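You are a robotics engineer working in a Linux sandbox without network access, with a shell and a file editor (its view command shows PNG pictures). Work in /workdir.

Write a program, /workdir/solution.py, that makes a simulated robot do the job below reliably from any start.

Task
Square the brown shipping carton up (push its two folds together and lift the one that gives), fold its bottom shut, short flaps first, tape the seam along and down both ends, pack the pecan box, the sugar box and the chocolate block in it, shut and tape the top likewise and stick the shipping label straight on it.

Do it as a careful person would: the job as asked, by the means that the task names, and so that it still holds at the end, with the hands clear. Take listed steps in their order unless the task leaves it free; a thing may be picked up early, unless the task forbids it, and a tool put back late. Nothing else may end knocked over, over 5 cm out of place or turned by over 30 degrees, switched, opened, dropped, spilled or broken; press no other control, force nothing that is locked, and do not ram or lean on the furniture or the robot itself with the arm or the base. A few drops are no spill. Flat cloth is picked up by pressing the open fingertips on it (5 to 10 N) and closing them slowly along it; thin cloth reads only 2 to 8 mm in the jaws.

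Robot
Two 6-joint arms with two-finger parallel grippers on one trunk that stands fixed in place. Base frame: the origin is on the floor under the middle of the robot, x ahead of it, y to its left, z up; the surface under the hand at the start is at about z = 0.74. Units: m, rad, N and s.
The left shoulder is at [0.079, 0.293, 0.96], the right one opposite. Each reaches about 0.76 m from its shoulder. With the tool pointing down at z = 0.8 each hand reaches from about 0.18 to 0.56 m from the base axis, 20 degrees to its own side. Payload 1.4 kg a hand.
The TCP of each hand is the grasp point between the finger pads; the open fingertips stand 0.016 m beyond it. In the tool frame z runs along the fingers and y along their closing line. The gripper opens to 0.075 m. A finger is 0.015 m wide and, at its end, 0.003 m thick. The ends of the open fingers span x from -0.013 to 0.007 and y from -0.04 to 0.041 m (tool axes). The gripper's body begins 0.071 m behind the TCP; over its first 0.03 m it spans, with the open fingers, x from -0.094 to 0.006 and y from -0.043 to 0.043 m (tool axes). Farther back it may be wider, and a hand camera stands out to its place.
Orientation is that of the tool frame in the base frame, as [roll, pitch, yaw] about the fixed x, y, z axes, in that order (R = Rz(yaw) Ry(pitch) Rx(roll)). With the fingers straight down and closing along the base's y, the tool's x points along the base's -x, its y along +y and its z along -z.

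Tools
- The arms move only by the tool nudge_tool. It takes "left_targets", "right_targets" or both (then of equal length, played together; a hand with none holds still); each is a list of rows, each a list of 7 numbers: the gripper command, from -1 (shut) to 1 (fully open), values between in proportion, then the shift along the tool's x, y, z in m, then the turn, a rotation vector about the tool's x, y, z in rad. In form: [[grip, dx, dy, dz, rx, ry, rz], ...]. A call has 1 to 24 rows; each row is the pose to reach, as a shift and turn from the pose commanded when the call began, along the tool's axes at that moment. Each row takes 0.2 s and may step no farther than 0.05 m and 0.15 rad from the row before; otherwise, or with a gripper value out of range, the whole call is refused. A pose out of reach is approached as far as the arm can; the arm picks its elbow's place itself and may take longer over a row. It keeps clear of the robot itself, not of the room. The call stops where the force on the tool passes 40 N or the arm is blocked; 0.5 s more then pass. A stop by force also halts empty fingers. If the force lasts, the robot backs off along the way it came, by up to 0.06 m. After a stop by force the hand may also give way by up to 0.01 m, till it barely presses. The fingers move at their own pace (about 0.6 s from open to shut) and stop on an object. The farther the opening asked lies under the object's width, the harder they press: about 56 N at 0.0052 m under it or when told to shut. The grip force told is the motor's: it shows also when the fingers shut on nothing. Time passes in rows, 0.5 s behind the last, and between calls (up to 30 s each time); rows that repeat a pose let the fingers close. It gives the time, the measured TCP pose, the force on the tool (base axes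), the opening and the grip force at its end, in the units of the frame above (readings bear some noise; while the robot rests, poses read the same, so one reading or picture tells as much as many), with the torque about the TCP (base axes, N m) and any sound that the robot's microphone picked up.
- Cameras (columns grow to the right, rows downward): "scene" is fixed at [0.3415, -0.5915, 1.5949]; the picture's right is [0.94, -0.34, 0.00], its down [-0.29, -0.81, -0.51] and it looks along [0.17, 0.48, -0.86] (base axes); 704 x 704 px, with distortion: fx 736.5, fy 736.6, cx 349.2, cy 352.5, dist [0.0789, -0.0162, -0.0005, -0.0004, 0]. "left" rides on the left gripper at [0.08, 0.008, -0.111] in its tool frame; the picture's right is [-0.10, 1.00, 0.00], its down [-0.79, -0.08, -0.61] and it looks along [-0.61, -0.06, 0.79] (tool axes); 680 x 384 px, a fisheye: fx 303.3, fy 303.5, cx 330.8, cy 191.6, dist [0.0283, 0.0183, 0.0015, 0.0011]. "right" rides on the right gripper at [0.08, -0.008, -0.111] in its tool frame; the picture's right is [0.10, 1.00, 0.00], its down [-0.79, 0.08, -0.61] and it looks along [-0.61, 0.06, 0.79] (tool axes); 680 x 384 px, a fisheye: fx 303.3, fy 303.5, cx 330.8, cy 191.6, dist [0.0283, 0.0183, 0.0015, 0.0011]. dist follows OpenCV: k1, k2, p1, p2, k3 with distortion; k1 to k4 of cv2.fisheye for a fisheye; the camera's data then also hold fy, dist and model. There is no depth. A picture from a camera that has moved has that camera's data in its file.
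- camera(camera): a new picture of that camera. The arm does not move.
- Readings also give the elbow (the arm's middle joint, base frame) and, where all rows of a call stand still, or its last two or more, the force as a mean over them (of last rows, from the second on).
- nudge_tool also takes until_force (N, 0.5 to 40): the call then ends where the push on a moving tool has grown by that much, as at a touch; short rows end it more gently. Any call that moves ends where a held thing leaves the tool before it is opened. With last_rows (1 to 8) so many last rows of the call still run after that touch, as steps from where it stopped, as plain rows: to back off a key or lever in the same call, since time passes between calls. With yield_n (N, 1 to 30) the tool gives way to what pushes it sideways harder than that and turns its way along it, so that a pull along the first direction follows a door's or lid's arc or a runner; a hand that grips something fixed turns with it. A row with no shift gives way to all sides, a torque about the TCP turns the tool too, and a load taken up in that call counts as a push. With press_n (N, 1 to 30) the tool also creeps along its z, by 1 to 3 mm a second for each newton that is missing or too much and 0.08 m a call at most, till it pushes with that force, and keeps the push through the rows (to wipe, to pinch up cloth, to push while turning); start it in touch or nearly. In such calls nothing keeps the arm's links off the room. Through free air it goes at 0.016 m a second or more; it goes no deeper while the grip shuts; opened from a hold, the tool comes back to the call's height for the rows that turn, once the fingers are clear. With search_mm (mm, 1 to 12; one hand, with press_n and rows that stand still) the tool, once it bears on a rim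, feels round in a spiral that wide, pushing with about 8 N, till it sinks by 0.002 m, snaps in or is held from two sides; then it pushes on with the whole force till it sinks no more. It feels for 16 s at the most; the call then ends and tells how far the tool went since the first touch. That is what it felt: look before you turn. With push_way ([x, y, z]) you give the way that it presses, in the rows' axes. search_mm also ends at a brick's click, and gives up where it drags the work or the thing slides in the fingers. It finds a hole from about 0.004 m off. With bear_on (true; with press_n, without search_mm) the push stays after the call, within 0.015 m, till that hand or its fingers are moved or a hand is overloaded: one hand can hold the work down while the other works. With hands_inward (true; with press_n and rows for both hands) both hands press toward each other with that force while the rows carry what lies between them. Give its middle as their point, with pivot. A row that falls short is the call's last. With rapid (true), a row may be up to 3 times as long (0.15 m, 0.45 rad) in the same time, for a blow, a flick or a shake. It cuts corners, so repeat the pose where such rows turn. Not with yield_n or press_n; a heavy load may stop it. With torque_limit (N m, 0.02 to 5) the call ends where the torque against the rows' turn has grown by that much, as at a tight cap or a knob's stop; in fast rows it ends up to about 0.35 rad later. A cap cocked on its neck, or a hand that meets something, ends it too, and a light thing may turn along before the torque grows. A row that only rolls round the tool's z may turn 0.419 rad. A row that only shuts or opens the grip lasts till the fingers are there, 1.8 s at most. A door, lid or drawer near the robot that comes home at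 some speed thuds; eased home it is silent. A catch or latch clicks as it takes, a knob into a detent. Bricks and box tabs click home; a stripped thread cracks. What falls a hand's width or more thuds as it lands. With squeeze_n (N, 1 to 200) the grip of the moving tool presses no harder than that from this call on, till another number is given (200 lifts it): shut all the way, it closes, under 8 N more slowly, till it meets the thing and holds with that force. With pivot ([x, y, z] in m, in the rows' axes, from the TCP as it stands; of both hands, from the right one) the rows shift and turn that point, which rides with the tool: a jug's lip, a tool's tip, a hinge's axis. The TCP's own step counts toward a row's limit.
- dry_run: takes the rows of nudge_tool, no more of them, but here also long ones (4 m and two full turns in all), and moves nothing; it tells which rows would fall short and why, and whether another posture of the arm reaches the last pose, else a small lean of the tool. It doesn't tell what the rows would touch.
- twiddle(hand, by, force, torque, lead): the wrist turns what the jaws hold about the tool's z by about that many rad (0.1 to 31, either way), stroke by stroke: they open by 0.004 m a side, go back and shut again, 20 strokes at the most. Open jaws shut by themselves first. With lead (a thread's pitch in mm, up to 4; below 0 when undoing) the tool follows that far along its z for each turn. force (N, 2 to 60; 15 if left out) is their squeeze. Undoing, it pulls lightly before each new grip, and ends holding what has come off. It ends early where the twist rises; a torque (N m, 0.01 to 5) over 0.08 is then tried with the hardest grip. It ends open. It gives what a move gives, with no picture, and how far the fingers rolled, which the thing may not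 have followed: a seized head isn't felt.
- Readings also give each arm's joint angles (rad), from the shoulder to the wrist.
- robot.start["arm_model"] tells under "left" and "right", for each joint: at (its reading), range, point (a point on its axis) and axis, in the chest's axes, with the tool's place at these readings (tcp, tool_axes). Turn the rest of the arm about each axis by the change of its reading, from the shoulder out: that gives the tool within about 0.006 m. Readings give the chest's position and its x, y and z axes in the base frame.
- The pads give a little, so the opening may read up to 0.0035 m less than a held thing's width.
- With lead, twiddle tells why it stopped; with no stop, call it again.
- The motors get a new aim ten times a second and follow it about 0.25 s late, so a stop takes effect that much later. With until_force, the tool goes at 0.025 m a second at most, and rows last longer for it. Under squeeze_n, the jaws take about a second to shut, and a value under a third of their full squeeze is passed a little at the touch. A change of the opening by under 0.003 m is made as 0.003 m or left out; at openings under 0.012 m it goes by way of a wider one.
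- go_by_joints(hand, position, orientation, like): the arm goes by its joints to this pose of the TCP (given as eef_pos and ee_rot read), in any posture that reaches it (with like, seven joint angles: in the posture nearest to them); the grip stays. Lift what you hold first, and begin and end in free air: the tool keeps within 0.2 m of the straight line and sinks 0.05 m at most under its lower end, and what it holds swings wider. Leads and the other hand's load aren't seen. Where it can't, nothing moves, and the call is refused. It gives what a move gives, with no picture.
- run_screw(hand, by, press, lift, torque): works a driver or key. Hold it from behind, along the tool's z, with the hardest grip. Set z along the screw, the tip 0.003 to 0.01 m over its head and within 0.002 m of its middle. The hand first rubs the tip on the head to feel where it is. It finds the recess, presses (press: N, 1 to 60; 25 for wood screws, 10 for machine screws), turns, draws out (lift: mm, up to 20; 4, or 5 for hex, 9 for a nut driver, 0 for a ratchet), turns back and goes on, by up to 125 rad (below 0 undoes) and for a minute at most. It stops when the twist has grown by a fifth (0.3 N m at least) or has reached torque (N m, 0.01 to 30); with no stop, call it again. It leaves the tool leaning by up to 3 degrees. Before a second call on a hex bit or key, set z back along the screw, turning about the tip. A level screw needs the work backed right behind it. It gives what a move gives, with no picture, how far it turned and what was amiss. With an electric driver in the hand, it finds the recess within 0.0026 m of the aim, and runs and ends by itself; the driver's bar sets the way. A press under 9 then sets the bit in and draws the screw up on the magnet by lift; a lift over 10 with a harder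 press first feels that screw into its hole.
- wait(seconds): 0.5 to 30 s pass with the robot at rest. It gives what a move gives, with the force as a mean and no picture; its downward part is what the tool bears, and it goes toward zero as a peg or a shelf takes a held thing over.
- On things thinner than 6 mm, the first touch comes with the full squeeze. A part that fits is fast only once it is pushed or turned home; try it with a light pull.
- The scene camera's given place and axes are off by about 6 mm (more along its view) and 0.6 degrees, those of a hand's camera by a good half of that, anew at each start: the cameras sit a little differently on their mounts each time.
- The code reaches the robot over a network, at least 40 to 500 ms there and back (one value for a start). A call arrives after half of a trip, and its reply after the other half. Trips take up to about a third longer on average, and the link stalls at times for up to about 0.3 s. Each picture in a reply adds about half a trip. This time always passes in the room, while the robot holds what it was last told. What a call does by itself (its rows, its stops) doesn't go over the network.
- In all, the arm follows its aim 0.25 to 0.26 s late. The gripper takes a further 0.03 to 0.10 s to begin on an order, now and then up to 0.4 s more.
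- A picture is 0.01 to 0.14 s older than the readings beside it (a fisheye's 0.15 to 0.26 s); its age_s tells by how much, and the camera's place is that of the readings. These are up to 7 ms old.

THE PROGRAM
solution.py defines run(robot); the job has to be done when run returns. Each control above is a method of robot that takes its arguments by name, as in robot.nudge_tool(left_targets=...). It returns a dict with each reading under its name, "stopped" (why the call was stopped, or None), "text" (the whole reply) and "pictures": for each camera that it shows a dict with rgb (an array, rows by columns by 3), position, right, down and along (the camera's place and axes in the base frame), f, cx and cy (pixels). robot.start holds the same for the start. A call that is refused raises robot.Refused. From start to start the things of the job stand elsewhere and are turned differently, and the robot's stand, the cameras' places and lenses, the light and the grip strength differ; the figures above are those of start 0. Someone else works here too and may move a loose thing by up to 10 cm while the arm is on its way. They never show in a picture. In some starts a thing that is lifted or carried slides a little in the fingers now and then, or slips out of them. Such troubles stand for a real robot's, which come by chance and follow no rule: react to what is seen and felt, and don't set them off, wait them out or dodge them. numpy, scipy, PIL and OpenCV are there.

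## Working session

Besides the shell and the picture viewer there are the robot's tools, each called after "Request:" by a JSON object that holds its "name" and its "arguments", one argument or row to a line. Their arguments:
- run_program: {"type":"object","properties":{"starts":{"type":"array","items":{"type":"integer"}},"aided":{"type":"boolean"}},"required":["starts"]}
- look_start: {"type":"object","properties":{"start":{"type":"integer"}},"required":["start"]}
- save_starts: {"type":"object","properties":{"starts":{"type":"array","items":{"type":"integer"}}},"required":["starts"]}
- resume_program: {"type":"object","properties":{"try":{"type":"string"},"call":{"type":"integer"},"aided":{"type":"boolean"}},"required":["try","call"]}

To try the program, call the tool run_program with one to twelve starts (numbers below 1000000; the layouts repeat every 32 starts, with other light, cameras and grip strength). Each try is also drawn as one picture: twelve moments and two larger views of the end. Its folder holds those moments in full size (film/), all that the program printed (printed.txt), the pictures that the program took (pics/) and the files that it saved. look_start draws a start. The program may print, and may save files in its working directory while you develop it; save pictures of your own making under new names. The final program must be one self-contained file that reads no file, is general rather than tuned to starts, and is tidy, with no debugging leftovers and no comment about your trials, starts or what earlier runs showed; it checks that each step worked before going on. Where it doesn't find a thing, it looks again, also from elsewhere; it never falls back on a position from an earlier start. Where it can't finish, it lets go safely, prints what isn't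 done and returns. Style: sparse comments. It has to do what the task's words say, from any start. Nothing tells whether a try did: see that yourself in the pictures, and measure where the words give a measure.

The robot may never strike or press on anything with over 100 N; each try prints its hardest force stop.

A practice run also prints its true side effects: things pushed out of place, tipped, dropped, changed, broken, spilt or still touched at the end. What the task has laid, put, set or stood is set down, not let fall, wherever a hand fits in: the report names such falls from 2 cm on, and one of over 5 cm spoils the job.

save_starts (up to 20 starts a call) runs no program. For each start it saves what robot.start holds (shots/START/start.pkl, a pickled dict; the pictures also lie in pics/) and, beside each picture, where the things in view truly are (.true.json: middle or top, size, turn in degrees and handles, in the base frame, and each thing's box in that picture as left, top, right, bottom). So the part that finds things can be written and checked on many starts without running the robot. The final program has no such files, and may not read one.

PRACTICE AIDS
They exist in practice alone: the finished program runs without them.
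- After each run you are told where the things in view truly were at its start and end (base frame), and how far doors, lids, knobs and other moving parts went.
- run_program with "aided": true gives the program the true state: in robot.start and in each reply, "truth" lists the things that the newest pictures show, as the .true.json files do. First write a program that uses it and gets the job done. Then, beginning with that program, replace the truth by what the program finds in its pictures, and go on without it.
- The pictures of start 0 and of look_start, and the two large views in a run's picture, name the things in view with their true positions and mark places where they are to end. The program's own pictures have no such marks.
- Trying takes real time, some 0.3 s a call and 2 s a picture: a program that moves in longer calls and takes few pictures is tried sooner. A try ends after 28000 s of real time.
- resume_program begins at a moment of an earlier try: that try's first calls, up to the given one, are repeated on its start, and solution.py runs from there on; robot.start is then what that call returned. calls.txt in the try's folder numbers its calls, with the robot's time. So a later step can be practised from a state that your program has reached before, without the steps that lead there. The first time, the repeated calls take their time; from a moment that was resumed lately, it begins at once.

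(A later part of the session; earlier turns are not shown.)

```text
truly, parts that move: brown shipping carton left bottom flap turns from 90 (shut) to 0 (open) degrees: 0 at the start, 0 to 146.7 on the way, 89.7 at the end; brown shipping carton front bottom flap turns from 90 (shut) to 0 (open) degrees: 0 at the start, -1.5 to 90.3 on the way, 90 at the end; brown shipping carton left wall turns from 90 (shut) to 0 (open) degrees: 2 at the start, 2 to 135 on the way, 87.6 at the end; brown shipping carton back bottom flap turns from 90 (shut) to 0 (open) degrees: 0 at the start, -18.2 to 90.3 on the way, 90 at the end; brown shipping carton left top flap turns from 90 (shut) to 0 (open) degrees: 0 at the start, -1.3 to 144.2 on the way, 89.8 at the end; brown shipping carton right bottom flap turns from 90 (shut) to 0 (open) degrees: -0 at the start, -0 to 144.8 on the way, 89.7 at the end; brown shipping carton front top flap turns from 90 (shut) to 0 (open) degrees: 0 at the start, -2.1 to 90.3 on the way, 90.1 at the end; brown shipping carton back wall turns from 90 (shut) to 0 (open) degrees: 178 at the start, 45 to 178 on the way, 92.4 at the end

start 122: the program ran to its end; ended at 1152 s after 681 calls; force stops 0; side effects: none; picture: runs/104_start122/film.png
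truly, at the start (base frame, m): pecan box middle [0.358, 0.32, 0.762], turned 3.0 degrees; brown shipping carton inside top [0.363, 0.063, 0.823], turned -111.0 degrees; sugar box middle [0.267, -0.337, 0.762], turned -73.0 degrees; chocolate block middle [0.329, 0.24, 0.753], turned 8.0 degrees; shipping label middle [0.505, 0.27, 0.815], turned -93.0 degrees; brown shipping carton back bottom flap middle [0.262, -0.07, 0.751], turned to 0.0 degrees (shut 90.0, open 0.0); brown shipping carton right bottom flap middle [0.255, -0.099, 0.745], turned to -0.0 degrees (shut 90.0, open 0.0); brown shipping carton back wall middle [0.352, -0.104, 0.751], turned to 178.0 degrees (shut 90.0, open 0.0); brown shipping carton right wall middle [0.341, -0.133, 0.745], turned to 2.0 degrees (shut 90.0, open 0.0); brown shipping carton front bottom flap middle [0.32, 0.079, 0.742], turned to 0.0 degrees (shut 90.0, open 0.0); brown shipping carton left bottom flap middle [0.334, 0.106, 0.748], turned to 0.0 degrees (shut 90.0, open 0.0); brown shipping carton left wall middle [0.42, 0.073, 0.748], turned to 2.0 degrees (shut 90.0, open 0.0); brown shipping carton back top flap middle [0.442, -0.139, 0.751], turned to 0.0 degrees (shut 90.0, open 0.0); label feeder middle [0.531, 0.268, 0.777], turned -93.0 degrees; brown shipping carton right top flap middle [0.427, -0.166, 0.745], turned to -0.0 degrees (shut 90.0, open 0.0); brown shipping carton front top flap middle [0.499, 0.01, 0.742], turned to 0.0 degrees (shut 90.0, open 0.0)
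truly, at the end (base frame, m): brown shipping carton middle [0.377, -0.107, 0.797], turned 144.0 degrees; shipping label middle [0.405, -0.07, 0.855], turned -126.0 degrees; brown shipping carton right top flap middle [0.366, 0.004, 0.849], turned to 89.7 degrees (shut 90.0, open 0.0); red tape gun middle [0.503, -0.39, 0.769], turned 12.0 degrees; brown shipping carton right wall middle [0.332, 0.026, 0.797], turned to 87.6 degrees (shut 90.0, open 0.0); brown shipping carton back top flap middle [0.444, -0.004, 0.853], turned to 90.0 degrees (shut 90.0, open 0.0); brown shipping carton back wall middle [0.468, 0.029, 0.797], turned to 92.4 degrees (shut 90.0, open 0.0); brown shipping carton front top flap middle [0.401, -0.075, 0.853], turned to 90.0 degrees (shut 90.0, open 0.0); label feeder middle [0.531, 0.268, 0.777], turned -93.0 degrees; brown shipping carton left top flap middle [0.479, -0.083, 0.849], turned to 89.9 degrees (shut 90.0, open 0.0); brown shipping carton front bottom flap middle [0.401, -0.075, 0.742], turned to 90.0 degrees (shut 90.0, open 0.0); brown shipping carton left wall middle [0.513, -0.105, 0.797], turned to 87.6 degrees (shut 90.0, open 0.0)
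truly, parts that move: brown shipping carton back bottom flap turns from 90 (shut) to 0 (open) degrees: 0 at the start, -18.1 to 90.3 on the way, 90 at the end; brown shipping carton right bottom flap turns from 90 (shut) to 0 (open) degrees: -0 at the start, -0 to 149.9 on the way, 89.7 at the end; brown shipping carton back wall turns from 90 (shut) to 0 (open) degrees: 178 at the start, 48.1 to 178 on the way, 92.4 at the end; brown shipping carton right wall turns from 90 (shut) to 0 (open) degrees: 2 at the start, 2 to 131.9 on the way, 87.6 at the end; brown shipping carton front bottom flap turns from 90 (shut) to 0 (open) degrees: 0 at the start, -1.4 to 90.4 on the way, 90 at the end; brown shipping carton left bottom flap turns from 90 (shut) to 0 (open) degrees: 0 at the start, 0 to 150.3 on the way, 89.7 at the end; brown shipping carton left wall turns from 90 (shut) to 0 (open) degrees: 2 at the start, 2 to 131.9 on the way, 87.6 at the end; brown shipping carton back top flap turns from 90 (shut) to 0 (open) degrees: 0 at the start, -1.4 to 90.3 on the way, 90 at the end
stopped in row 7 (right hand): the held thing left the tool; the commanded pose is now the measured one
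stick the label on: the label cannot be picked up

start 126: the program ran to its end; ended at 974 s after 618 calls; force stops 0; side effects: none; picture: runs/104_start126/film.png
truly, at the start (base frame, m): pecan box middle [0.411, 0.317, 0.762], turned -56.0 degrees; brown shipping carton inside top [0.392, 0.056, 0.823], turned -110.0 degrees; sugar box middle [0.309, -0.275, 0.762], turned -53.0 degrees; chocolate block middle [0.288, 0.29, 0.753], turned -78.0 degrees; shipping label middle [0.563, 0.306, 0.815], turned -59.0 degrees; brown shipping carton back bottom flap middle [0.293, -0.078, 0.751], turned to 0.0 degrees (shut 90.0, open 0.0); brown shipping carton back wall middle [0.383, -0.111, 0.751], turned to 178.0 degrees (shut 90.0, open 0.0); brown shipping carton front bottom flap middle [0.348, 0.072, 0.742], turned to 0.0 degrees (shut 90.0, open 0.0); brown shipping carton left bottom flap middle [0.362, 0.099, 0.748], turned to 0.0 degrees (shut 90.0, open 0.0); brown shipping carton left wall middle [0.449, 0.067, 0.748], turned to 2.0 degrees (shut 90.0, open 0.0); brown shipping carton back top flap middle [0.474, -0.144, 0.751], turned to 0.0 degrees (shut 90.0, open 0.0); label feeder middle [0.586, 0.319, 0.777], turned -59.0 degrees; brown shipping carton front top flap middle [0.529, 0.006, 0.742], turned to 0.0 degrees (shut 90.0, open 0.0); brown shipping carton left top flap middle [0.535, 0.035, 0.748], turned to 0.0 degrees (shut 90.0, open 0.0)
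truly, at the end (base frame, m): brown shipping carton middle [0.401, -0.06, 0.797], turned 151.0 degrees; sugar box middle [0.379, 0.023, 0.769], turned 157.0 degrees; shipping label middle [0.418, -0.022, 0.855], turned -118.0 degrees; brown shipping carton right top flap middle [0.376, 0.048, 0.849], turned to 89.7 degrees (shut 90.0, open 0.0); red tape gun middle [0.544, -0.339, 0.769], turned 14.0 degrees; brown shipping carton right wall middle [0.339, 0.067, 0.797], turned to 87.9 degrees (shut 90.0, open 0.0); brown shipping carton back top flap middle [0.455, 0.05, 0.853], turned to 90.0 degrees (shut 90.0, open 0.0); brown shipping carton back wall middle [0.474, 0.086, 0.797], turned to 92.1 degrees (shut 90.0, open 0.0); brown shipping carton front top flap middle [0.42, -0.025, 0.853], turned to 90.0 degrees (shut 90.0, open 0.0); brown shipping carton right bottom flap middle [0.376, 0.048, 0.745], turned to 89.7 degrees (shut 90.0, open 0.0); brown shipping carton back bottom flap middle [0.455, 0.05, 0.742], turned to 90.0 degrees (shut 90.0, open 0.0); brown shipping carton left top flap middle [0.499, -0.022, 0.849], turned to 89.7 degrees (shut 90.0, open 0.0); label feeder middle [0.586, 0.319, 0.777], turned -59.0 degrees; brown shipping carton left wall middle [0.536, -0.041, 0.797], turned to 87.9 degrees (shut 90.0, open 0.0)
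truly, parts that move: brown shipping carton back bottom flap turns from 90 (shut) to 0 (open) degrees: 0 at the start, -19.4 to 90.3 on the way, 90 at the end; brown shipping carton back wall turns from 90 (shut) to 0 (open) degrees: 178 at the start, 45 to 178 on the way, 92.1 at the end; brown shipping carton front bottom flap turns from 90 (shut) to 0 (open) degrees: 0 at the start, 0 to 90.4 on the way, 90 at the end; brown shipping carton left bottom flap turns from 90 (shut) to 0 (open) degrees: 0 at the start, 0 to 152.5 on the way, 89.7 at the end; brown shipping carton left wall turns from 90 (shut) to 0 (open) degrees: 2 at the start, 2 to 135 on the way, 87.9 at the end; brown shipping carton back top flap turns from 90 (shut) to 0 (open) degrees: 0 at the start, 0 to 90.3 on the way, 90 at the end; brown shipping carton front top flap turns from 90 (shut) to 0 (open) degrees: 0 at the start, -4.4 to 90.3 on the way, 90 at the end; brown shipping carton left top flap turns from 90 (shut) to 0 (open) degrees: 0 at the start, -1.5 to 142.6 on the way, 89.7 at the end

start 127: the program ran to its end; ended at 630 s after 408 calls; force stops 7, the hardest at 40 N; side effects: none; picture: runs/104_start127/film.png
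truly, at the start (base frame, m): brown shipping carton middle [0.457, 0.024, 0.742], turned -95.0 degrees; pecan box middle [0.424, 0.278, 0.762], turned -86.0 degrees; brown shipping carton inside top [0.408, 0.028, 0.823], turned -95.0 degrees; sugar box middle [0.324, -0.312, 0.762], turned -98.0 degrees; chocolate block middle [0.318, 0.23, 0.753], turned 58.0 degrees; shipping label middle [0.562, 0.289, 0.815], turned -88.0 degrees; brown shipping carton back bottom flap middle [0.348, -0.127, 0.751], turned to 0.0 degrees (shut 90.0, open 0.0); brown shipping carton right bottom flap middle [0.349, -0.158, 0.745], turned to -0.0 degrees (shut 90.0, open 0.0); brown shipping carton left bottom flap middle [0.367, 0.062, 0.748], turned to 0.0 degrees (shut 90.0, open 0.0); brown shipping carton front bottom flap middle [0.361, 0.032, 0.742], turned to 0.0 degrees (shut 90.0, open 0.0); brown shipping carton back wall middle [0.444, -0.135, 0.751], turned to 178.0 degrees (shut 90.0, open 0.0); brown shipping carton left wall middle [0.459, 0.054, 0.748], turned to 2.0 degrees (shut 90.0, open 0.0); brown shipping carton right wall middle [0.441, -0.165, 0.745], turned to 2.0 degrees (shut 90.0, open 0.0); label feeder middle [0.588, 0.29, 0.777], turned -88.0 degrees; brown shipping carton left top flap middle [0.552, 0.047, 0.748], turned to 0.0 degrees (shut 90.0, open 0.0); brown shipping carton back top flap middle [0.54, -0.143, 0.751], turned to 0.0 degrees (shut 90.0, open 0.0)
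truly, at the end (base frame, m): brown shipping carton middle [0.521, 0.132, 0.742], turned -98.0 degrees; pecan box middle [0.429, 0.323, 0.762], turned -100.0 degrees; brown shipping carton inside top [0.472, 0.139, 0.823], turned -98.0 degrees; sugar box middle [0.319, -0.309, 0.762], turned -95.0 degrees; chocolate block middle [0.318, 0.23, 0.753], turned 58.0 degrees; shipping label middle [0.563, 0.3, 0.815], turned -93.0 degrees; brown shipping carton back bottom flap middle [0.405, 0.002, 0.813], turned to 0.1 degrees (shut 90.0, open 0.0); brown shipping carton right bottom flap middle [0.404, -0.036, 0.776], turned to 0.2 degrees (shut 90.0, open 0.0); brown shipping carton left bottom flap middle [0.435, 0.183, 0.779], turned to 0.4 degrees (shut 90.0, open 0.0); brown shipping carton back wall middle [0.5, -0.011, 0.814], turned to 154.9 degrees (shut 90.0, open 0.0); brown shipping carton right wall middle [0.495, -0.05, 0.776], turned to 25.1 degrees (shut 90.0, open 0.0); brown shipping carton left wall middle [0.526, 0.17, 0.779], turned to 25.1 degrees (shut 90.0, open 0.0); brown shipping carton front bottom flap middle [0.425, 0.145, 0.742], turned to 0.3 degrees (shut 90.0, open 0.0); brown shipping carton back top flap middle [0.596, -0.025, 0.813], turned to 0.1 degrees (shut 90.0, open 0.0); label feeder middle [0.589, 0.299, 0.777], turned -93.0 degrees; brown shipping carton right top flap middle [0.587, -0.062, 0.776], turned to -0.0 degrees (shut 90.0, open 0.0)
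truly, parts that move: brown shipping carton back bottom flap turns from 90 (shut) to 0 (open) degrees: 0 at the start, 0 to 0.1 on the way, 0.1 at the end; brown shipping carton right bottom flap turns from 90 (shut) to 0 (open) degrees: -0 at the start, -0 to 0.4 on the way, 0.2 at the end; brown shipping carton left bottom flap turns from 90 (shut) to 0 (open) degrees: 0 at the start, -0.1 to 0.8 on the way, 0.4 at the end; brown shipping carton front bottom flap turns from 90 (shut) to 0 (open) degrees: 0 at the start, 0 to 1.1 on the way, 0.3 at the end; brown shipping carton back wall turns from 90 (shut) to 0 (open) degrees: 178 at the start, 103 to 178 on the way, 154.9 at the end; brown shipping carton left wall turns from 90 (shut) to 0 (open) degrees: 2 at the start, 2 to 77 on the way, 25.1 at the end; brown shipping carton right wall turns from 90 (shut) to 0 (open) degrees: 2 at the start, 2 to 77 on the way, 25.1 at the end; brown shipping carton left top flap turns from 90 (shut) to 0 (open) degrees: 0 at the start, 0 to 0 on the way, 0 at the end
a fingertip has slid off its fold
square the carton up: the carton is not square
a fingertip has slid off its fold
square the carton up: the carton is not square
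stopped in row 4 (left hand): the force on the tool passed its limit at 40 N (the readings are from after the stop); the commanded pose is now the measured one
square the carton up: the carton is not square
a fingertip has slid off its fold
square the carton up: the carton is not square
a fingertip has slid off its fold
square the carton up: the carton is not square
stopped in row 15 (left hand): the force on the tool passed its limit at 40 N (the readings are from after the stop); the commanded pose is now the measured one
square the carton up: the carton is not square
a fingertip has slid off its fold
square the carton up: the carton is not square
stopped in row 6 (left hand): the force on the tool passed its limit at 40 N (the readings are from after the stop); the commanded pose is now the measured one
square the carton up: the carton is not square
stopped in row 12 (left hand): the force on the tool passed its limit at 40 N (the readings are from after the stop); the commanded pose is now the measured one
square the carton up: the carton is not square
stopped in row 10 (left hand): the force on the tool passed its limit at 40 N (the readings are from after the stop); the commanded pose is now the measured one
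square the carton up: the carton is not square
stopped in row 11 (left hand): the force on the tool passed its limit at 40 N (the readings are from after the stop); the commanded pose is now the measured one
square the carton up: the carton is not square
stopped in row 11 (left hand): the force on the tool passed its limit at 40 N (the readings are from after the stop); the commanded pose is now the measured one
square the carton up: the carton is not square
Not done: square the carton up; stand it bottom up; fold the bottom's short flaps; shut and tape the bottom; turn the carton over; pack the pecan box; pack the sugar box; pack the chocolate block; fold the top's short flaps; shut and tape the top; stick the label on; put the tape gun back
```

```bash
cd /workdir; cp -r src /tmp/src_104; cp solution.py /tmp/solution_104.py; ls runs/104_start109 runs/104_start109/film; ls runs/104_start109/pics | wc -l; ls runs/104_start109/pics | tail -12; for r in runs/104_*; do echo "$r: $(cat $r/printed.txt | cut -c1-90 | head -3 | tr '\n' '|')"; done
```

```text
runs/104_start109:
calls.txt
film
film.png
pics
printed.txt
solution.py

runs/104_start109/film:
00_0s.png
01_98s.png
02_233s.png
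03_421s.png
04_560s.png
05_666s.png
06_787s.png
07_872s.png
08_997s.png
09_1035s.png
10_1071s.png
11_1157s.png
364
638_scene.json
638_scene.png
640_scene.json
640_scene.png
641_right.json
641_right.png
644_right.json
644_right.png
656_scene.json
656_scene.png
657_right.json
657_right.png
runs/104_start101: 
runs/104_start102: 
runs/104_start106: 
runs/104_start109: 
runs/104_start118: 
runs/104_start119: 
runs/104_start122: stopped in row 7 (right hand): the held thing left the tool; the commanded pose is now the|stick the label on: the label cannot be picked up|
runs/104_start126: 
runs/104_start127: a fingertip has slid off its fold|square the carton up: the carton is not square|a fingertip has slid off its fold|
runs/104_start97: square the carton up: the carton is not square|
runs/104_start98: 
runs/104_start99: square the carton up: the carton is not square|
```

View /workdir/runs/104_start127/film.png

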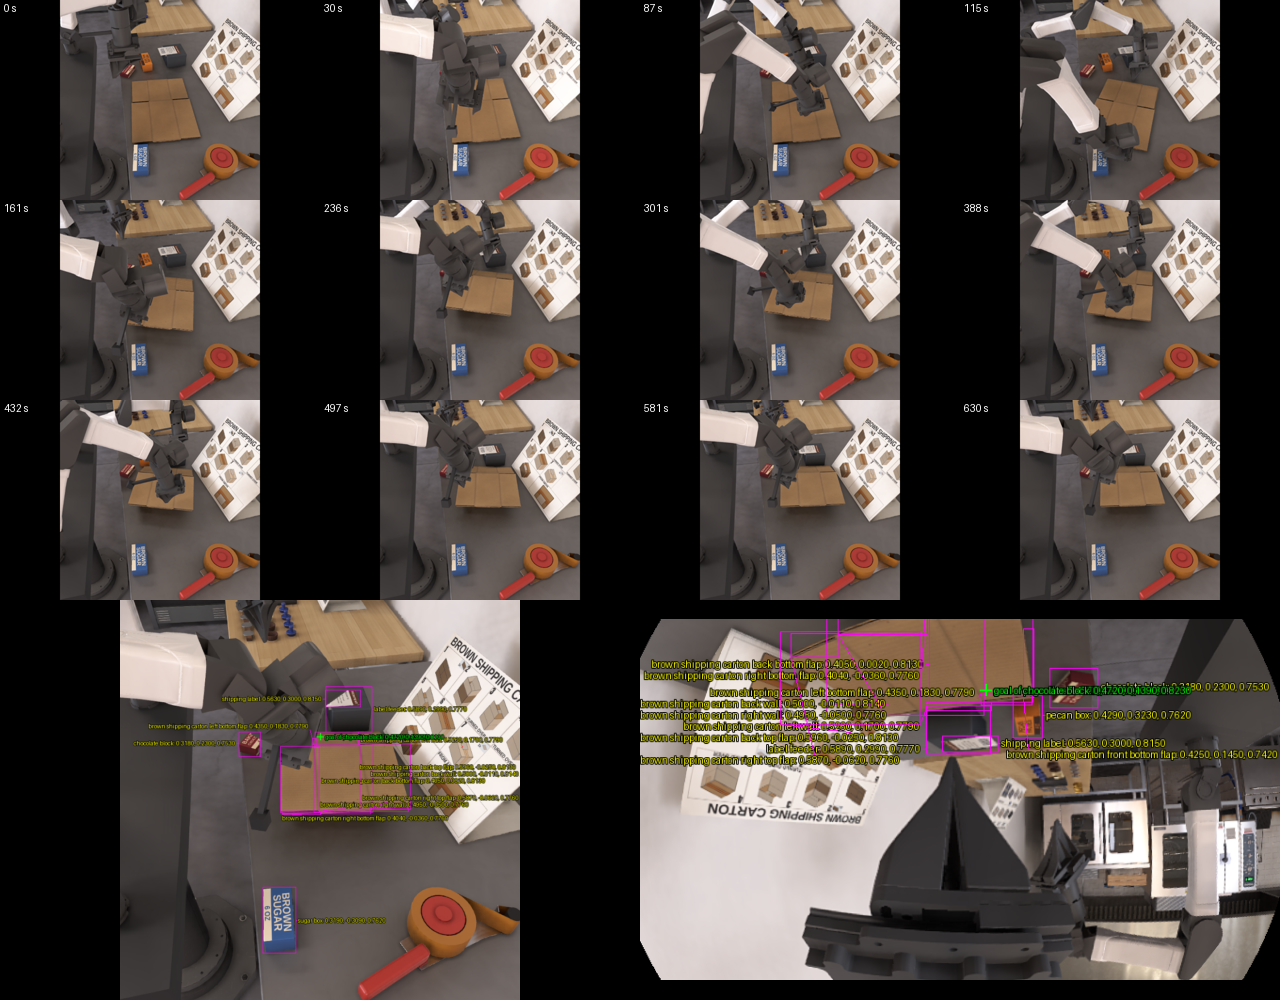

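```bash
cd /workdir; ls runs | grep 104; ls runs/104_start109 runs/104_start109/film; cmp solution.py /tmp/solution_104.py && echo same; wc -l solution.py
```

```text
104_start101
104_start102
104_start106
104_start109
104_start118
104_start119
104_start122
104_start126
104_start127
104_start97
104_start98
104_start99
runs/104_start109:
calls.txt
film
film.png
pics
printed.txt
solution.py

runs/104_start109/film:
00_0s.png
01_98s.png
02_233s.png
03_421s.png
04_560s.png
05_666s.png
06_787s.png
07_872s.png
08_997s.png
09_1035s.png
10_1071s.png
11_1157s.png
same
2357 solution.py
```

```bash
cd /workdir; cat src/f_fold.py
```

```text
# ---------------------------------------------------------------- folding

FLAT_PLACE, TUCK_PLACE, SEAM_PLACE, ROLL_PLACE = vec(0.42, 0.02, 0), vec(0.41, -0.04, 10), vec(0.45, 0, 65), vec(0.47, 0, 76)
RING = np.array([vec(0.14 * cos(a), 0.14 * sin(a), z) for a in range(0, 360, 10) for z in (TABLE + 0.01, FEEDER_TOP)])
PAD, ASTRIDE, PRISING, SLIDING = vec(0.007, 0, 0.016), 0.045, 0.016, 47
ALONG_FOLDS = 0, -0.03, 0.03
LONG_FLAP = {'left': 'far', 'right': 'near'}
SQUEEZE = (17, 15), (22, 18), (30, 18), (38, 16), (45, 14), (48, 13), (55, 13), (65, 11.5), (75, 10), (85, 9), (95, 8.5)


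def between(a, b, n):
    return np.linspace(a, b, n)


def near(place, reach, step, turns=(0,)):
    """Places round this one."""
    ticks = np.arange(-reach, reach + 1e-6, step)
    return [place + shift for shift in itertools.product(ticks, ticks, turns)]


def shifted(place, left, ahead=0.0):
    return place + Rz(place[2]) @ vec(ahead, left, 0)


def fingertip(h, place, point, tilt, force=(0, 0, 0), pitch=20, at=TIP):
    """A fingertip at a point given about the flat carton's middle."""
    G = Rz(place[2])
    return touch(h, vec(*place[:2], TABLE) + G @ point, G @ Rx(-SIDE[h] * tilt) @ Ry(-pitch) @ DOWN, G @ force, at)


def pressing(h, start, place, down, ahead=np.zeros(3), up=0.0):
    """A fingertip on this hand's half of the flat carton, at a spot that was well clear of the trunk at the start."""
    out = np.clip(0.32 - start[0] + SIDE[h] * 0.11 * sin(start[2]), 0.01, 0.08)
    return fingertip(h, place, vec(out, SIDE[h] * 0.11, 0.011 + up), 10, Rz(-place[2]) @ ahead - down * Z)


def folds(angle):
    """The left fold and the right one, once the walls have opened by this angle."""
    left = vec(0, 0.19, CARD)
    return left, left + vec(0, -LENGTH - WIDTH * cos(angle), WIDTH * sin(angle))


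def slid(place, angle, share=1.0):
    """The carton slides to the right as it opens, so that it needs no more room than it did flat."""
    return shifted(place, -share * WIDTH * (1 - cos(np.clip(angle, SLIDING, 90)) / cos(SLIDING)))


def prop(place, angle, force, up):
    """The edge of the left fingertips in the crease of their fold. At first they stand on the table as a stop."""
    A, C = folds(angle)
    push = force * unit(C - A)
    height, load = (-0.003, vec(0, min(0, 4 + push[1]), -8 * (up == 0))) if angle < SLIDING else (0.004, push * (0, 1, 0.7))
    return fingertip('left', place, A + (height + up) * Z, np.interp(angle, [55, 105], [25, 57]), load, 14, PAD - 0.003 * Y)


def prise(h, place, angle, force=0.0, down=0.0, off=0.0, up=0.0):
    """One right fingertip in the crease of its fold; it gets its height from the other, which rests on the table."""
    A, C = folds(angle)
    return prop(place, angle, force, up) if h == 'left' else fingertip(
        h, place, C + vec(0, -off, up - 0.002), 25, force * unit(A - C) - down * Z, 12, PAD + (0.003 + PRISING / 2) * Y)


def squeeze(h, place, angle, force=0.0, off=0.0, up=0.0):
    """Once the walls have parted, the shut right fingers lie against their fold."""
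    A, C = folds(angle)
    return prop(place, angle, force, up) if h == 'left' else fingertip(
        h, place, C + vec(0, -0.004 * ramp(angle, 20, 90) - off, up - 0.012), np.interp(angle, [20, 90], [7, -15]), force * unit(A - C))


def overbend(place, angle, force, up=0.0):
    slant = np.interp(angle, [105, 135], [22, 5])
    return fingertip('right', place, folds(angle)[1] + vec(0, -0.006, up - 0.006), -20, force * vec(0, sin(slant), -cos(slant)))


def pinch(k, name, angle, along, lean, roll):
    """The jaws across a flap; lean turns the fingers in the flap's plane."""
    hinge, d, n = k.flap(name, angle)
    side = k.v if name in SIDE else k.u
    z = side * sin(lean) - d * cos(lean)
    return hinge + 0.057 * d + along * side, frame(z, cross(roll * n, z))


def flap_holds(k):
    """Ways to pinch a long flap, as (name, angle, along, lean): from above, or from the near end if it is folded in."""
    for name, angle in zip(FLAPS[2:], k.upper[2:]):
        if angle < 40:
            yield from itertools.product([name], (0, -12), (-0.05, 0, 0.05), (-40, -20, 0, 20, 40))
        else:
            yield from itertools.product([name], [angle - 10], [0.088], (-35, -50, -65, -80))


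def poke(k, h, angle, force=0.0, facing=0.0, off=0.0, r=0.056):
    """Shut fingers on this hand's short flap, r from its hinge; they push square to a flap at the angle facing."""
    hinge, d, n = k.flap(h, angle)
    R = k.R @ Ry(-15) @ Rx(-SIDE[h] * np.interp(angle, [30, 100], [35, 22])) @ DOWN
    return touch(h, hinge + r * d + (0.004 + off) * n - 0.02 * k.v, R, -force * k.flap(h, facing)[2])


def tuck(k, h, angle, force=0.0, off=0.0):
    """Likewise, but turned to reach down into the carton."""
    hinge, d, n = k.flap(h, angle)
    s, Q, lean = SIDE[h], k.R @ Ry(-8), np.interp(angle, [50, 135], [38, 25])
    z = Q @ vec(0, -s * sin(lean), -cos(lean))
    return touch(h, hinge + 0.043 * d + (0.002 + off) * n + 0.01 * k.v, frame(z, cross(s * Q @ X, z)), -force * n, PAD)


def shove(k, h, angle, force=0.0, facing=90.0, off=0.0, ahead=np.zeros(3), r=None, u=0.065, tilt=None):
    """Shut fingers on this hand's long flap, with the seam running toward the robot."""
    hinge, d, n = k.flap(LONG_FLAP[h], angle)
    R = k.R @ Rz(-90) @ Rx(-SIDE[h] * (tilt or np.interp(angle, [30, 90], [45, 30]))) @ Ry(-20) @ DOWN
    point = hinge + (r or np.interp(angle, [0, 70], [0.054, 0.06])) * d + (0.004 + off) * n + u * k.u
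    return touch(h, point, R, ahead - force * k.flap(LONG_FLAP[h], facing)[2])


def on_flap(k, name, tip):
    """The angle to which a fingertip at this point has taken a flap, and how far it is from the hinge."""
    hinge, up, out = k.flap(name, 0)
    inward, high = (hinge - tip) @ out, (tip - hinge) @ up
    return deg(np.arctan2(inward, high)), np.hypot(inward, high)


def astride(k, force=0.0, off=0.0, up=0.0):
    """The left fingers on both sides of their long flap: one backs it, the other holds the near short flap down."""
    point = k.at(WIDTH / 2 + CARD + off, 0.075 + 1.6 * max(0, up - 0.015), up - 0.008)
    return touch('left', point, k.R @ Rz(-90) @ Rx(-5) @ Ry(-53) @ DOWN, -force * k.v - 2 * (up == 0) * Z, TIP + ASTRIDE / 2 * Y)


def span(k, v, u, force, z=0.002):
    """The left hand's fingertips on the shut flaps; its jaws open across the seam."""
    return touch('left', k.at(v, u, z), k.R @ Rz(-90) @ Ry(-35) @ DOWN, -force * Z, PAD)


def clasp(h, place, angle, clear=0.0, force=0.0, off=0.0):
    """Level fingers on a long wall: the left tip is a pivot, and the open right jaws roll the carton about it."""
    k = carton(place, Rx(angle), SHUT, OPEN)
    slant, lean = (14, 31) if h == 'left' else (angle + 48, np.interp(angle, [0, 30, 90], [11, 7, 4]))
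    n, T = SIDE[h] * k.v, Rz(place[2] - 90) @ Ry(slant)
    z = T[:, 0] * sin(lean) - n * cos(lean)
    point = k.c + clear * Z + (WIDTH / 2 + CARD + 0.002 + off) * n + 0.035 * k.u + 0.01 * k.R[:, 2]
    return touch(h, point, Rz(np.clip(place[2], 74, 84) - place[2]) @ frame(z, cross(-T[:, 2], z)), 0.5 * (clear > 0) * Z - force * n)


class Folder(Looker):
    """Handles the carton."""

    def both(self, pose, *steps, **options):
        """Moves both hands through pose(hand, *step)."""
        self.move({h: [pose(h, *step) for step in steps] for h in SIDE}, **options)

    def things(self, *but):
        """What stands on the table, with the carton taken as solid."""
        k = 'carton' not in but and self.carton
        return self.boxes('table', *but) + ([box(k.c, [WIDTH, LENGTH, HEIGHT + 2 * FLAP], k.R)] if k else [])

    def gap(self, P, place, *but):
        """How far points about a place stay from the things on the table."""
        return distance(self.things(*but), P @ Rz(place[2]).T + vec(*place[:2], 0)).min()

    def carton_spot(self, place, swing=0.0):
        """The place nearest to this one with room for the carton to turn, and to swing this far to the right."""
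        return choose(near(place, 0.06, 0.01), lambda p: norm((p - place) * (1.5, 1, 0)) / 8,
                      lambda p: (self.gap(RING, shifted(p, -far), 'carton', 'flat carton') for far in {0, swing}), 0.015)

    def room_at_folds(self, place):
        for pose, *steps in ((prise, (2, 0, 0, 0.03, 0.001)), (prise, (2, 0, 0, 0.03, 0.05), (10, 26)), (squeeze, (12, 0, 0.01), (60, 12), (95, 9))):
            for h in SIDE:
                yield self.ease(h, [pose(h, slid(place, step[0]), *step) for step in steps], ('table', 'flat carton', 'carton'), 0)

    def flat_spot(self, now):
        """Where to square the carton: near the usual place, with room for it and for both hands."""
        P = lattice(KINDS['flat carton'].solid, 0.02)

        def cost(option):
            place, along = option
            return 0.04 * norm((place - FLAT_PLACE) * (1.5, 1, 0.004)) + 0.05 * abs(along) - 0.001 * (place is now)

        def worth(option):
            place, along = option
            yield place[0] - 0.388
            yield 0.007 + self.gap(P, place, 'flat carton')
            yield from self.room_at_folds(shifted(place, 0.014, along))
            yield from (0.012 + self.gap(P, p, 'flat carton') for p in between(place, now, 5)[1:4])
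            yield from (self.ease(h, [pressing(h, now, place, 8, -3 * X)], ('table', 'flat carton'), 0) for h in SIDE)

        return choose(itertools.product([now, *near(FLAT_PLACE, 0.14, 0.02, (0, -10, 10, -20, 20))], ALONG_FOLDS), cost, worth, 0.012)[0]

    def drag_flat(self):
        """Slides the flat carton under two fingertips to where it can be squared."""
        place = self.find('flat carton', SIDE)
        goal = self.flat_spot(place)
        for _ in range(4):
            self.say('flat', place, '->', goal, choose.most)  # DEV
            if norm((goal - place) * (1, 1, 0.002)) < 0.015:
                break
            for h in SIDE:
                self.travel(h, pressing(h, place, place, 0, up=0.05), 0)
            if self.still_there('flat carton', 'scene', *SIDE):
                way = {h: pressing(h, place, goal, 0)[0] - pressing(h, place, place, 0)[0] for h in SIDE}
                self.both(pressing, (place, place, 0), (place, place, 8))
                self.move({h: [pressing(h, place, p, 8, 3.5 * unit(way[h])) for p in between(place, goal, 5)] for h in SIDE}, step=0.012)
                self.move({h: [self.pose(h), back(self.pose(h), 0.05)] for h in SIDE})
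            place = self.find('flat carton', SIDE)
        return place

    def push_folds(self, pose, *steps, step=0.012):
        """Takes both hands through (place, angle, force) steps; gives how much farther apart they are than the folds would be."""
        self.both(pose, *steps, step=step, at_once=True)
        spare = norm(self.tip('left') - self.tip('right')) - norm(np.subtract(*folds(steps[-1][1])))
        self.peek('push %s spare %d lag %s' % (steps[-1][1:], spare * 1e3, [round(norm(self.sent[h][0] - self.read(h)[0]) * 1e3) for h in SIDE]))  # DEV
        if spare < -0.04 and steps[-1][1] < SLIDING:
            raise Trouble('a fingertip has slid off its fold')
        return spare

    def part_walls(self, place):
        """Pushes the flat carton's folds together and lifts the right one."""
        self.approach(*((h, prise(h, place, 2, 0, 0, 0.03, 0.05), opening) for h, opening in (('left', 0), ('right', PRISING))))
        self.both(prise, (place, 2, 0, 0, 0.03, 0.018))
        self.both(prise, (place, 2, 0, 5, 0.03), step=0.005)
        down = (2, 3, 1.2)[self.attempt % 3]
        self.both(prise, (place, 2, 0, down, 0.03), step=0.003)
        self.both(prise, (place, 2, 2, down), (place, 2, 8, 3), step=0.003)
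        shut = self.push_folds(prise, (place, 7, 14), (place, 7, 17))
        spare = self.push_folds(prise, *((place, *step) for step in ((8, 22), (9, 27), (12, 27), (22, 22), (33, 18))), step=0.009)
        self.both(prise, (place, 20, 12), (place, 12, 5), (place, 12, 0, 0, 0.02))
        if spare > shut + 0.008:
            raise Trouble('the folds do not give')
        self.jaws('right', 0)

    def bend_over(self, place):
        """Holds the walls well past upright, so that they spring back to square."""
        tip = (self.tip('right') - vec(*place[:2], TABLE)) @ Rz(place[2])
        angle = 180 - deg(np.arcsin(np.clip((tip[2] + 0.008) / WIDTH, 0.8, 0.96)))
        place = shifted(place, tip[1] + 0.006 - folds(angle)[1][1])
        self.go('right', overbend(place, angle, 8))
        self.withdraw('left', 0.1, aside=0.055 * Rz(place[2]) @ Y)
        self.go('right', *(overbend(place, a, 10) for a in between(angle, 139, 4)[1:]))
        self.wait(15)
        self.peek('over %d' % angle)  # DEV
        self.go('right', *(overbend(place, *step) for step in ((110, 5), (90, 0, 0.005), (75, 0, 0.04))))

    def square(self):
        angle = 90 + self.carton.skew if self.carton else 0
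        if 87.5 < angle < 98:
            return
        flat, angle = angle < 8.5, max(angle, 12)
        if flat:
            if self.carton:
                self.note('flat carton', self.carton.place)
                del self.world['carton']
            self.carton = None
            place = self.drag_flat()
            del self.world['flat carton']
            self.expect(carton(place, LYING, OPEN, OPEN)._replace(skew=-88.0).put(place))
        place, share = shifted(self.carton.place, 0.014 + WIDTH / 2 * (cos(90 + self.carton.skew) - 1)), np.interp(angle, [15, 35], [1, 0])
        outcomes = [self.carton._replace(skew=float(a - 90)).put(shifted(slid(place, a + 30, share), WIDTH / 2 * (1 - cos(a)))) for a in (90, 65, 40, 10)]
        place = shifted(place, 0, choose(ALONG_FOLDS, lambda a: 0.05 * abs(a), lambda a: self.room_at_folds(shifted(place, 0, a)), 0.012))
        self.say('at folds', place, choose.most)  # DEV
        with self.handling(*outcomes, skew=12):
            if flat:
                self.part_walls(place)
            else:
                self.approach(*((h, squeeze(h, place, angle, 0, 0.03, 0.06), 0) for h in SIDE))
                self.both(squeeze, (place, angle, 0, 0.03, 0.018), (place, angle, 0, 0.03), step=0.008)
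            self.both(squeeze, (place, angle, 0, 0.012), (place, angle, 3), step=0.008)
            self.peek('seated')  # DEV
            for low, high in ((0, SLIDING), (SLIDING, 80), (80, 100)):
                steps = [(slid(place, a, share), a, min(force, 3 + 2.5 * (a - angle))) for a, force in SQUEEZE if max(low, angle) < a < high]
                if steps and self.push_folds(squeeze, *steps, step=0.009) > 0.035:
                    raise Trouble('the folds do not give')
            self.bend_over(place)
        if not -2.5 < self.carton.skew < 8:
            raise Trouble('the carton is not square')

    def lug(self, h, poses):
        """Pinches a flap at the first pose, and takes the carton through the others."""
        self.approach((h, back(poses[0], 0.055), 0.05))
        self.go(h, poses[0])
        self.jaws(h, 0, squeeze_n=200)
        if not 0.001 < self.width(h) < 0.008:
            raise Trouble('no flap came between the fingers')
        self.go(h, *poses[1:])
        self.peek('lugged')  # DEV
        self.withdraw(h, 0.06, 0.05)

    def best_grasp(self, options):
        """Of (handicap, hand, poses) the hand and the poses that suit the arm best."""
        def whole(poses):
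            return [back(poses[0], 0.055), *poses, back(poses[-1], 0.035)]

        return choose(options, lambda o: 0.01 * (o[0] - min(0.35, margin(o[1], whole(o[2])))),
                      lambda o: [self.ease(o[1], whole(o[2]), ('carton', 'table'), 0.03)], 0.005)[1:]

    def swivel(self, place, within=0.025):
        """Drags the standing carton by a long flap to a place, unless it is there."""
        for _ in range(4):
            k = self.carton
            if norm((k.place - place) * (1, 1, 0.003)) < within:
                return
            way = [k.put(p) for p in between(k.place, place, 5)]
            with self.handling(way[-1], k):
                self.lug(*self.best_grasp(
                    (0.005 * abs(angle) + abs(along) + 0.001 * abs(lean), h, [pinch(s, name, angle, along, lean, roll) for s in way])
                    for h, (name, angle, along, lean), roll in itertools.product(SIDE, flap_holds(k), (1, -1))))

    def stand_up(self):
        """Lifts the lying carton by its uppermost bottom flap, and sets it down on its top flaps."""
        k, goal = self.carton._replace(skew=0.0), self.carton_spot(TUCK_PLACE)
        if k.R[2, 2] > 0.5:
            return

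        def way(s, lean, swing, dip, flex):
            places = [k.place + (goal - k.place) * vec(t, t, 0) + ramp(t, 0.3, 1) * (s * swing - k.place[2]) * Z for t in between(0, 1, 8)]
            steps = [(k.put(p, Ry(84 * t - 84), 0.018), -7) for p, t in zip(places, between(0, 1, 8))]
            steps += [(k.put(places[-1], STANDING, -0.002), 0), (k.put(goal, STANDING), flex)]
            first = pinch(k, 'far', 0, 0, -s * lean, s)[0], pinch(k, 'far', -dip, 0, -s * lean, s)[1]
            return [first, *(pinch(c, 'far', angle, 0, -s * lean, s) for c, angle in steps)]

        options = [(0.002 * abs(lean - 35) + 0.002 * abs(s * swing - goal[2]) + 0.004 * (dip + flex), h, way(s, lean, swing, dip, flex))
                   for (h, s), lean, swing, dip, flex in itertools.product(SIDE.items(), (30, 40, 50), (10, 20, 30), (15, 25), (0, 8))]
        with self.handling(k.put(goal, STANDING), k, skew=6):
            self.lug(*self.best_grasp(options))
        if self.carton.R[2, 2] < 0.5:
            raise Trouble('the carton still lies on its side')

    def press_flap(self, h, name, pose, counter):
        """Pushes a flap down with the force that it asks for, while the other hand holds against that; gives the carton as it has slid."""
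        k, other, out = self.carton, OTHER[h], self.carton.flap(name, 0)[2]
        angle, force = 4, 2
        self.move({h: [pose(k, h, 0), pose(k, h, angle, force, 0)], other: [counter(0), counter(force)]}, step=0.01)
        start = self.tip(other)
        for _ in range(18):
            now = k._replace(c=k.c + ((self.tip(other) - start) @ out) * out)
            reached, r = on_flap(now, name, self.tip(h))
            self.say('shoved %d %d' % (angle, reached), 'r', r, 'slid', (now.c - k.c) @ out, '%.1f' % force, quiet=True)  # DEV
            if not 0.022 < r < 0.085 or reached > 110:
                raise Trouble('the fingertip has slid off the flap')
            if angle == 90 and reached > 72:
                self.move({h: [pose(now, h, 90, min(force + 4, 13), 90)], other: [counter(0)]}, step=0.01)
                return now
            force = np.clip(force + 0.2 * (angle - 4 - reached), 0, 14)
            angle, facing = min(90, reached + 19), reached + 11 + np.clip((r - 0.056) / 0.002, -8, 8)
            self.move({h: [pose(now, h, angle, force, facing)], other: [counter((force + 1) * cos(facing))]}, step=0.01)
        raise Trouble('a flap does not go down')

    def note_flaps(self, before, tips):
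        """The short flaps spring back by some 45 degrees from where the fingertips have taken them."""
        k, angles = self.carton, dict(zip(SIDE, before.upper))
        for h, tip in tips.items():
            reached, r = on_flap(k, h, tip)
            angles[h] = np.clip(reached - 45 if r > 0.022 else 0, angles[h], 90)
        self.say('flaps', np.round(list(angles.values())))  # DEV
        self.expect(k._replace(upper=(*angles.values(), *k.upper[2:])))

    def poke_flaps(self):
        k, tips = self.carton, {}
        with self.handling(k._replace(upper=(50, 50, 0, 0), skew=0.0), k, flaps=(15, 15, 3, 3)):
            self.approach(*((h, poke(k, h, 0, off=0.03), 0) for h in SIDE))
            self.both(partial(poke, k), (5, 1), (10, 2.5), (20, 4), (35, 4.5, 12), (65, 4.5, 45), (95, 4, 85), step=0.012)
            self.wait(3)
            self.peek('poked')  # DEV
            tips = {h: self.tip(h) for h in SIDE}
            self.both(partial(poke, k), (70,), (45, 0, 0, 0.01), (20, 0, 0, 0.04))
        self.note_flaps(k, tips)

    def poke_flap(self, h):
        """Folds the one short flap that still stands, with the other hand behind the opposite wall."""
        k, other, tips = self.carton, OTHER[h], {}
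        with self.handling(k._replace(upper=tuple(50 if name == h else angle for name, angle in zip(FLAPS, k.upper))), k, flaps=(15, 15, 3, 3)):
            self.approach((h, poke(k, h, 0, off=0.03), 0), (other, poke(k, other, 0, off=0.03, r=-0.012), 0))
            now = self.press_flap(h, h, poke, partial(poke, k, other, 0, r=-0.012))
            self.wait(3)
            tips = {h: self.tip(h)}
            self.move({h: [poke(now, h, 70), poke(now, h, 35, off=0.03)], other: [poke(now, other, 0, off=0.04, r=0.01)]})
        self.note_flaps(k, tips)

    def tuck_flaps(self):
        k, angles, tips = self.carton, dict.fromkeys(SIDE, 138), {}
        with self.handling(k._replace(upper=TUCKED), k, flaps=(10, 10, 3, 3)):
            self.approach(*((h, tuck(k, h, 45, off=0.035), 0) for h in SIDE))
            self.both(partial(tuck, k), (50,), (90, 4), (115, 5), (138, 6), step=0.012)
            for _ in range(3):
                angles = {h: min(165, angles[h] + 0.8 * (147 - max(110, on_flap(k, h, self.tip(h, PAD))[0]))) for h in SIDE}
                self.move({h: [tuck(k, h, angles[h], 6)] for h in SIDE}, step=0.008)
            self.wait(15)
            self.peek('tucked %d %d' % tuple(angles.values()))  # DEV
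            tips = {h: self.tip(h, PAD) for h in SIDE}
            self.both(partial(tuck, k), (110,), (80,), (50, 0, 0.03))
        self.note_flaps(k, tips)

    def fold_short(self):
        """Folds both short flaps in, so far that they stay level once they have sprung back."""
        self.swivel(self.carton_spot(TUCK_PLACE))
        if max(self.carton.upper[:2]) < 30:
            self.poke_flaps()
        for h, angle in zip(SIDE, self.carton.upper):
            if angle < 30:
                self.poke_flap(h)
        if min(self.carton.upper[:2]) > 30:
            self.tuck_flaps()
        if min(self.carton.upper[:2]) < 70:
            raise Trouble('a short flap has not stayed down')

    def fold_long(self):
        """Folds the long flaps down one by one, each against the other hand, and lets them spring half open."""
        k = self.carton
        with self.handling(*(k._replace(upper=(90, 90, *angles)) for angles in ((55, 55), (55, 0), (0, 0), (0, 55))), flaps=(1, 1, 10, 10)):
            self.approach(('left', astride(k, off=0.02, up=0.05), ASTRIDE))
            self.go('left', astride(k, off=0.02, up=0.025), astride(k, off=0.01))
            self.travel('right', shove(k, 'right', 0, off=0.03), 0)
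            k = self.press_flap('right', 'near', shove, partial(astride, k))
            self.expect(k._replace(upper=(90, 90, 55, k.upper[3])))
            self.go('left', astride(k, off=0.02), astride(k, off=0.02, up=0.05))
            self.travel('left', shove(k, 'left', 0, off=0.03), 0)
            k = self.press_flap('left', 'far', shove, lambda force: shove(k, 'right', 90, 10 + 0.8 * force, ahead=0.7 * force * k.v))
            self.wait(12)
            self.both(partial(shove, k), (70,), (45, 0, 0, 0.015))
        if min(self.carton.upper[2:]) < 40:
            raise Trouble('a long flap is not folded')

    def roll_on_end(self):
        """Lifts the carton between both hands, and rolls it forward by a quarter turn."""
        k, force = self.carton, 7
        goal = self.carton_spot(ROLL_PLACE)
        with self.handling(carton(goal - vec(0.02, 0, 0), ON_END, OPEN, SHUT), k.put(goal)):
            self.approach(*((h, clasp(h, k.place, 0, off=0.03), opening) for h, opening in (('left', 0), ('right', 0.068))))
            self.both(clasp, (k.place, 0), (k.place, 0, 0, force), (goal, 0, 0.008, force), step=0.01, turn=0.06)
            self.both(clasp, *((goal, angle, 0.012, force) for angle in between(7.5, 90, 12)), step=0.012, turn=0.07)
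            self.peek('rolled')  # DEV
            self.both(clasp, (goal, 90, -0.004, force), (goal, 90, -0.002), (goal, 90, 0, 0, 0.03), step=0.008)

    def roll_upright(self):
        """Lifts the carton by its uppermost top flap, so that it swings upright."""
        k = self.carton
        goal = self.carton_spot(TUCK_PLACE, 0.035)

        def way(lean):
            steps = [(k.put(k.place + (goal - k.place) * vec(t, t, ramp(t, 0.3, 1)), Rx(90 * t - 90), 0.015), 18 * t) for t in between(0, 1, 7)]
            steps += [(k.put(goal, STANDING), 8), (k.put(goal, STANDING, -0.001), 0)]
            return [pinch(k, 'right', 0, 0, lean, -1),
                    *(loaded('right', *pinch(s, 'right', a, 0, lean, -1), (s.c, 1.2 * Z)) for s, a in steps)]

        with self.handling(k.put(goal, STANDING), k):
            self.lug(*self.best_grasp([(0.004 * abs(lean - 22), 'right', way(lean)) for lean in (12, 22, 32)]))

    def turn_over(self):
        if self.carton.lower == OPEN:
            self.roll_on_end()
        if self.carton.lower == SHUT and self.carton.R[2, 2] < 0.5:
            self.roll_upright()
        if self.carton.lower == OPEN or self.carton.R[2, 2] < 0.5:
            raise Trouble('the carton is not upright')
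```

```bash
cd /workdir; cat runs/104_start127/printed.txt | head -60; ls runs/104_start109/pics | tail -8; python3 -c "
from PIL import Image
import glob
print(Image.open('runs/104_start109/film.png').size, Image.open('runs/104_start109/film/11_1157s.png').size)"
```

```text
a fingertip has slid off its fold
square the carton up: the carton is not square
a fingertip has slid off its fold
square the carton up: the carton is not square
stopped in row 4 (left hand): the force on the tool passed its limit at 40 N (the readings are from after the stop); the commanded pose is now the measured one
square the carton up: the carton is not square
a fingertip has slid off its fold
square the carton up: the carton is not square
a fingertip has slid off its fold
square the carton up: the carton is not square
stopped in row 15 (left hand): the force on the tool passed its limit at 40 N (the readings are from after the stop); the commanded pose is now the measured one
square the carton up: the carton is not square
a fingertip has slid off its fold
square the carton up: the carton is not square
stopped in row 6 (left hand): the force on the tool passed its limit at 40 N (the readings are from after the stop); the commanded pose is now the measured one
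square the carton up: the carton is not square
stopped in row 12 (left hand): the force on the tool passed its limit at 40 N (the readings are from after the stop); the commanded pose is now the measured one
square the carton up: the carton is not square
stopped in row 10 (left hand): the force on the tool passed its limit at 40 N (the readings are from after the stop); the commanded pose is now the measured one
square the carton up: the carton is not square
stopped in row 11 (left hand): the force on the tool passed its limit at 40 N (the readings are from after the stop); the commanded pose is now the measured one
square the carton up: the carton is not square
stopped in row 11 (left hand): the force on the tool passed its limit at 40 N (the readings are from after the stop); the commanded pose is now the measured one
square the carton up: the carton is not square
Not done: square the carton up; stand it bottom up; fold the bottom's short flaps; shut and tape the bottom; turn the carton over; pack the pecan box; pack the sugar box; pack the chocolate block; fold the top's short flaps; shut and tape the top; stick the label on; put the tape gun back
641_right.json
641_right.png
644_right.json
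644_right.png
656_scene.json
656_scene.png
657_right.json
657_right.png
(1280, 1000) (640, 400)
```

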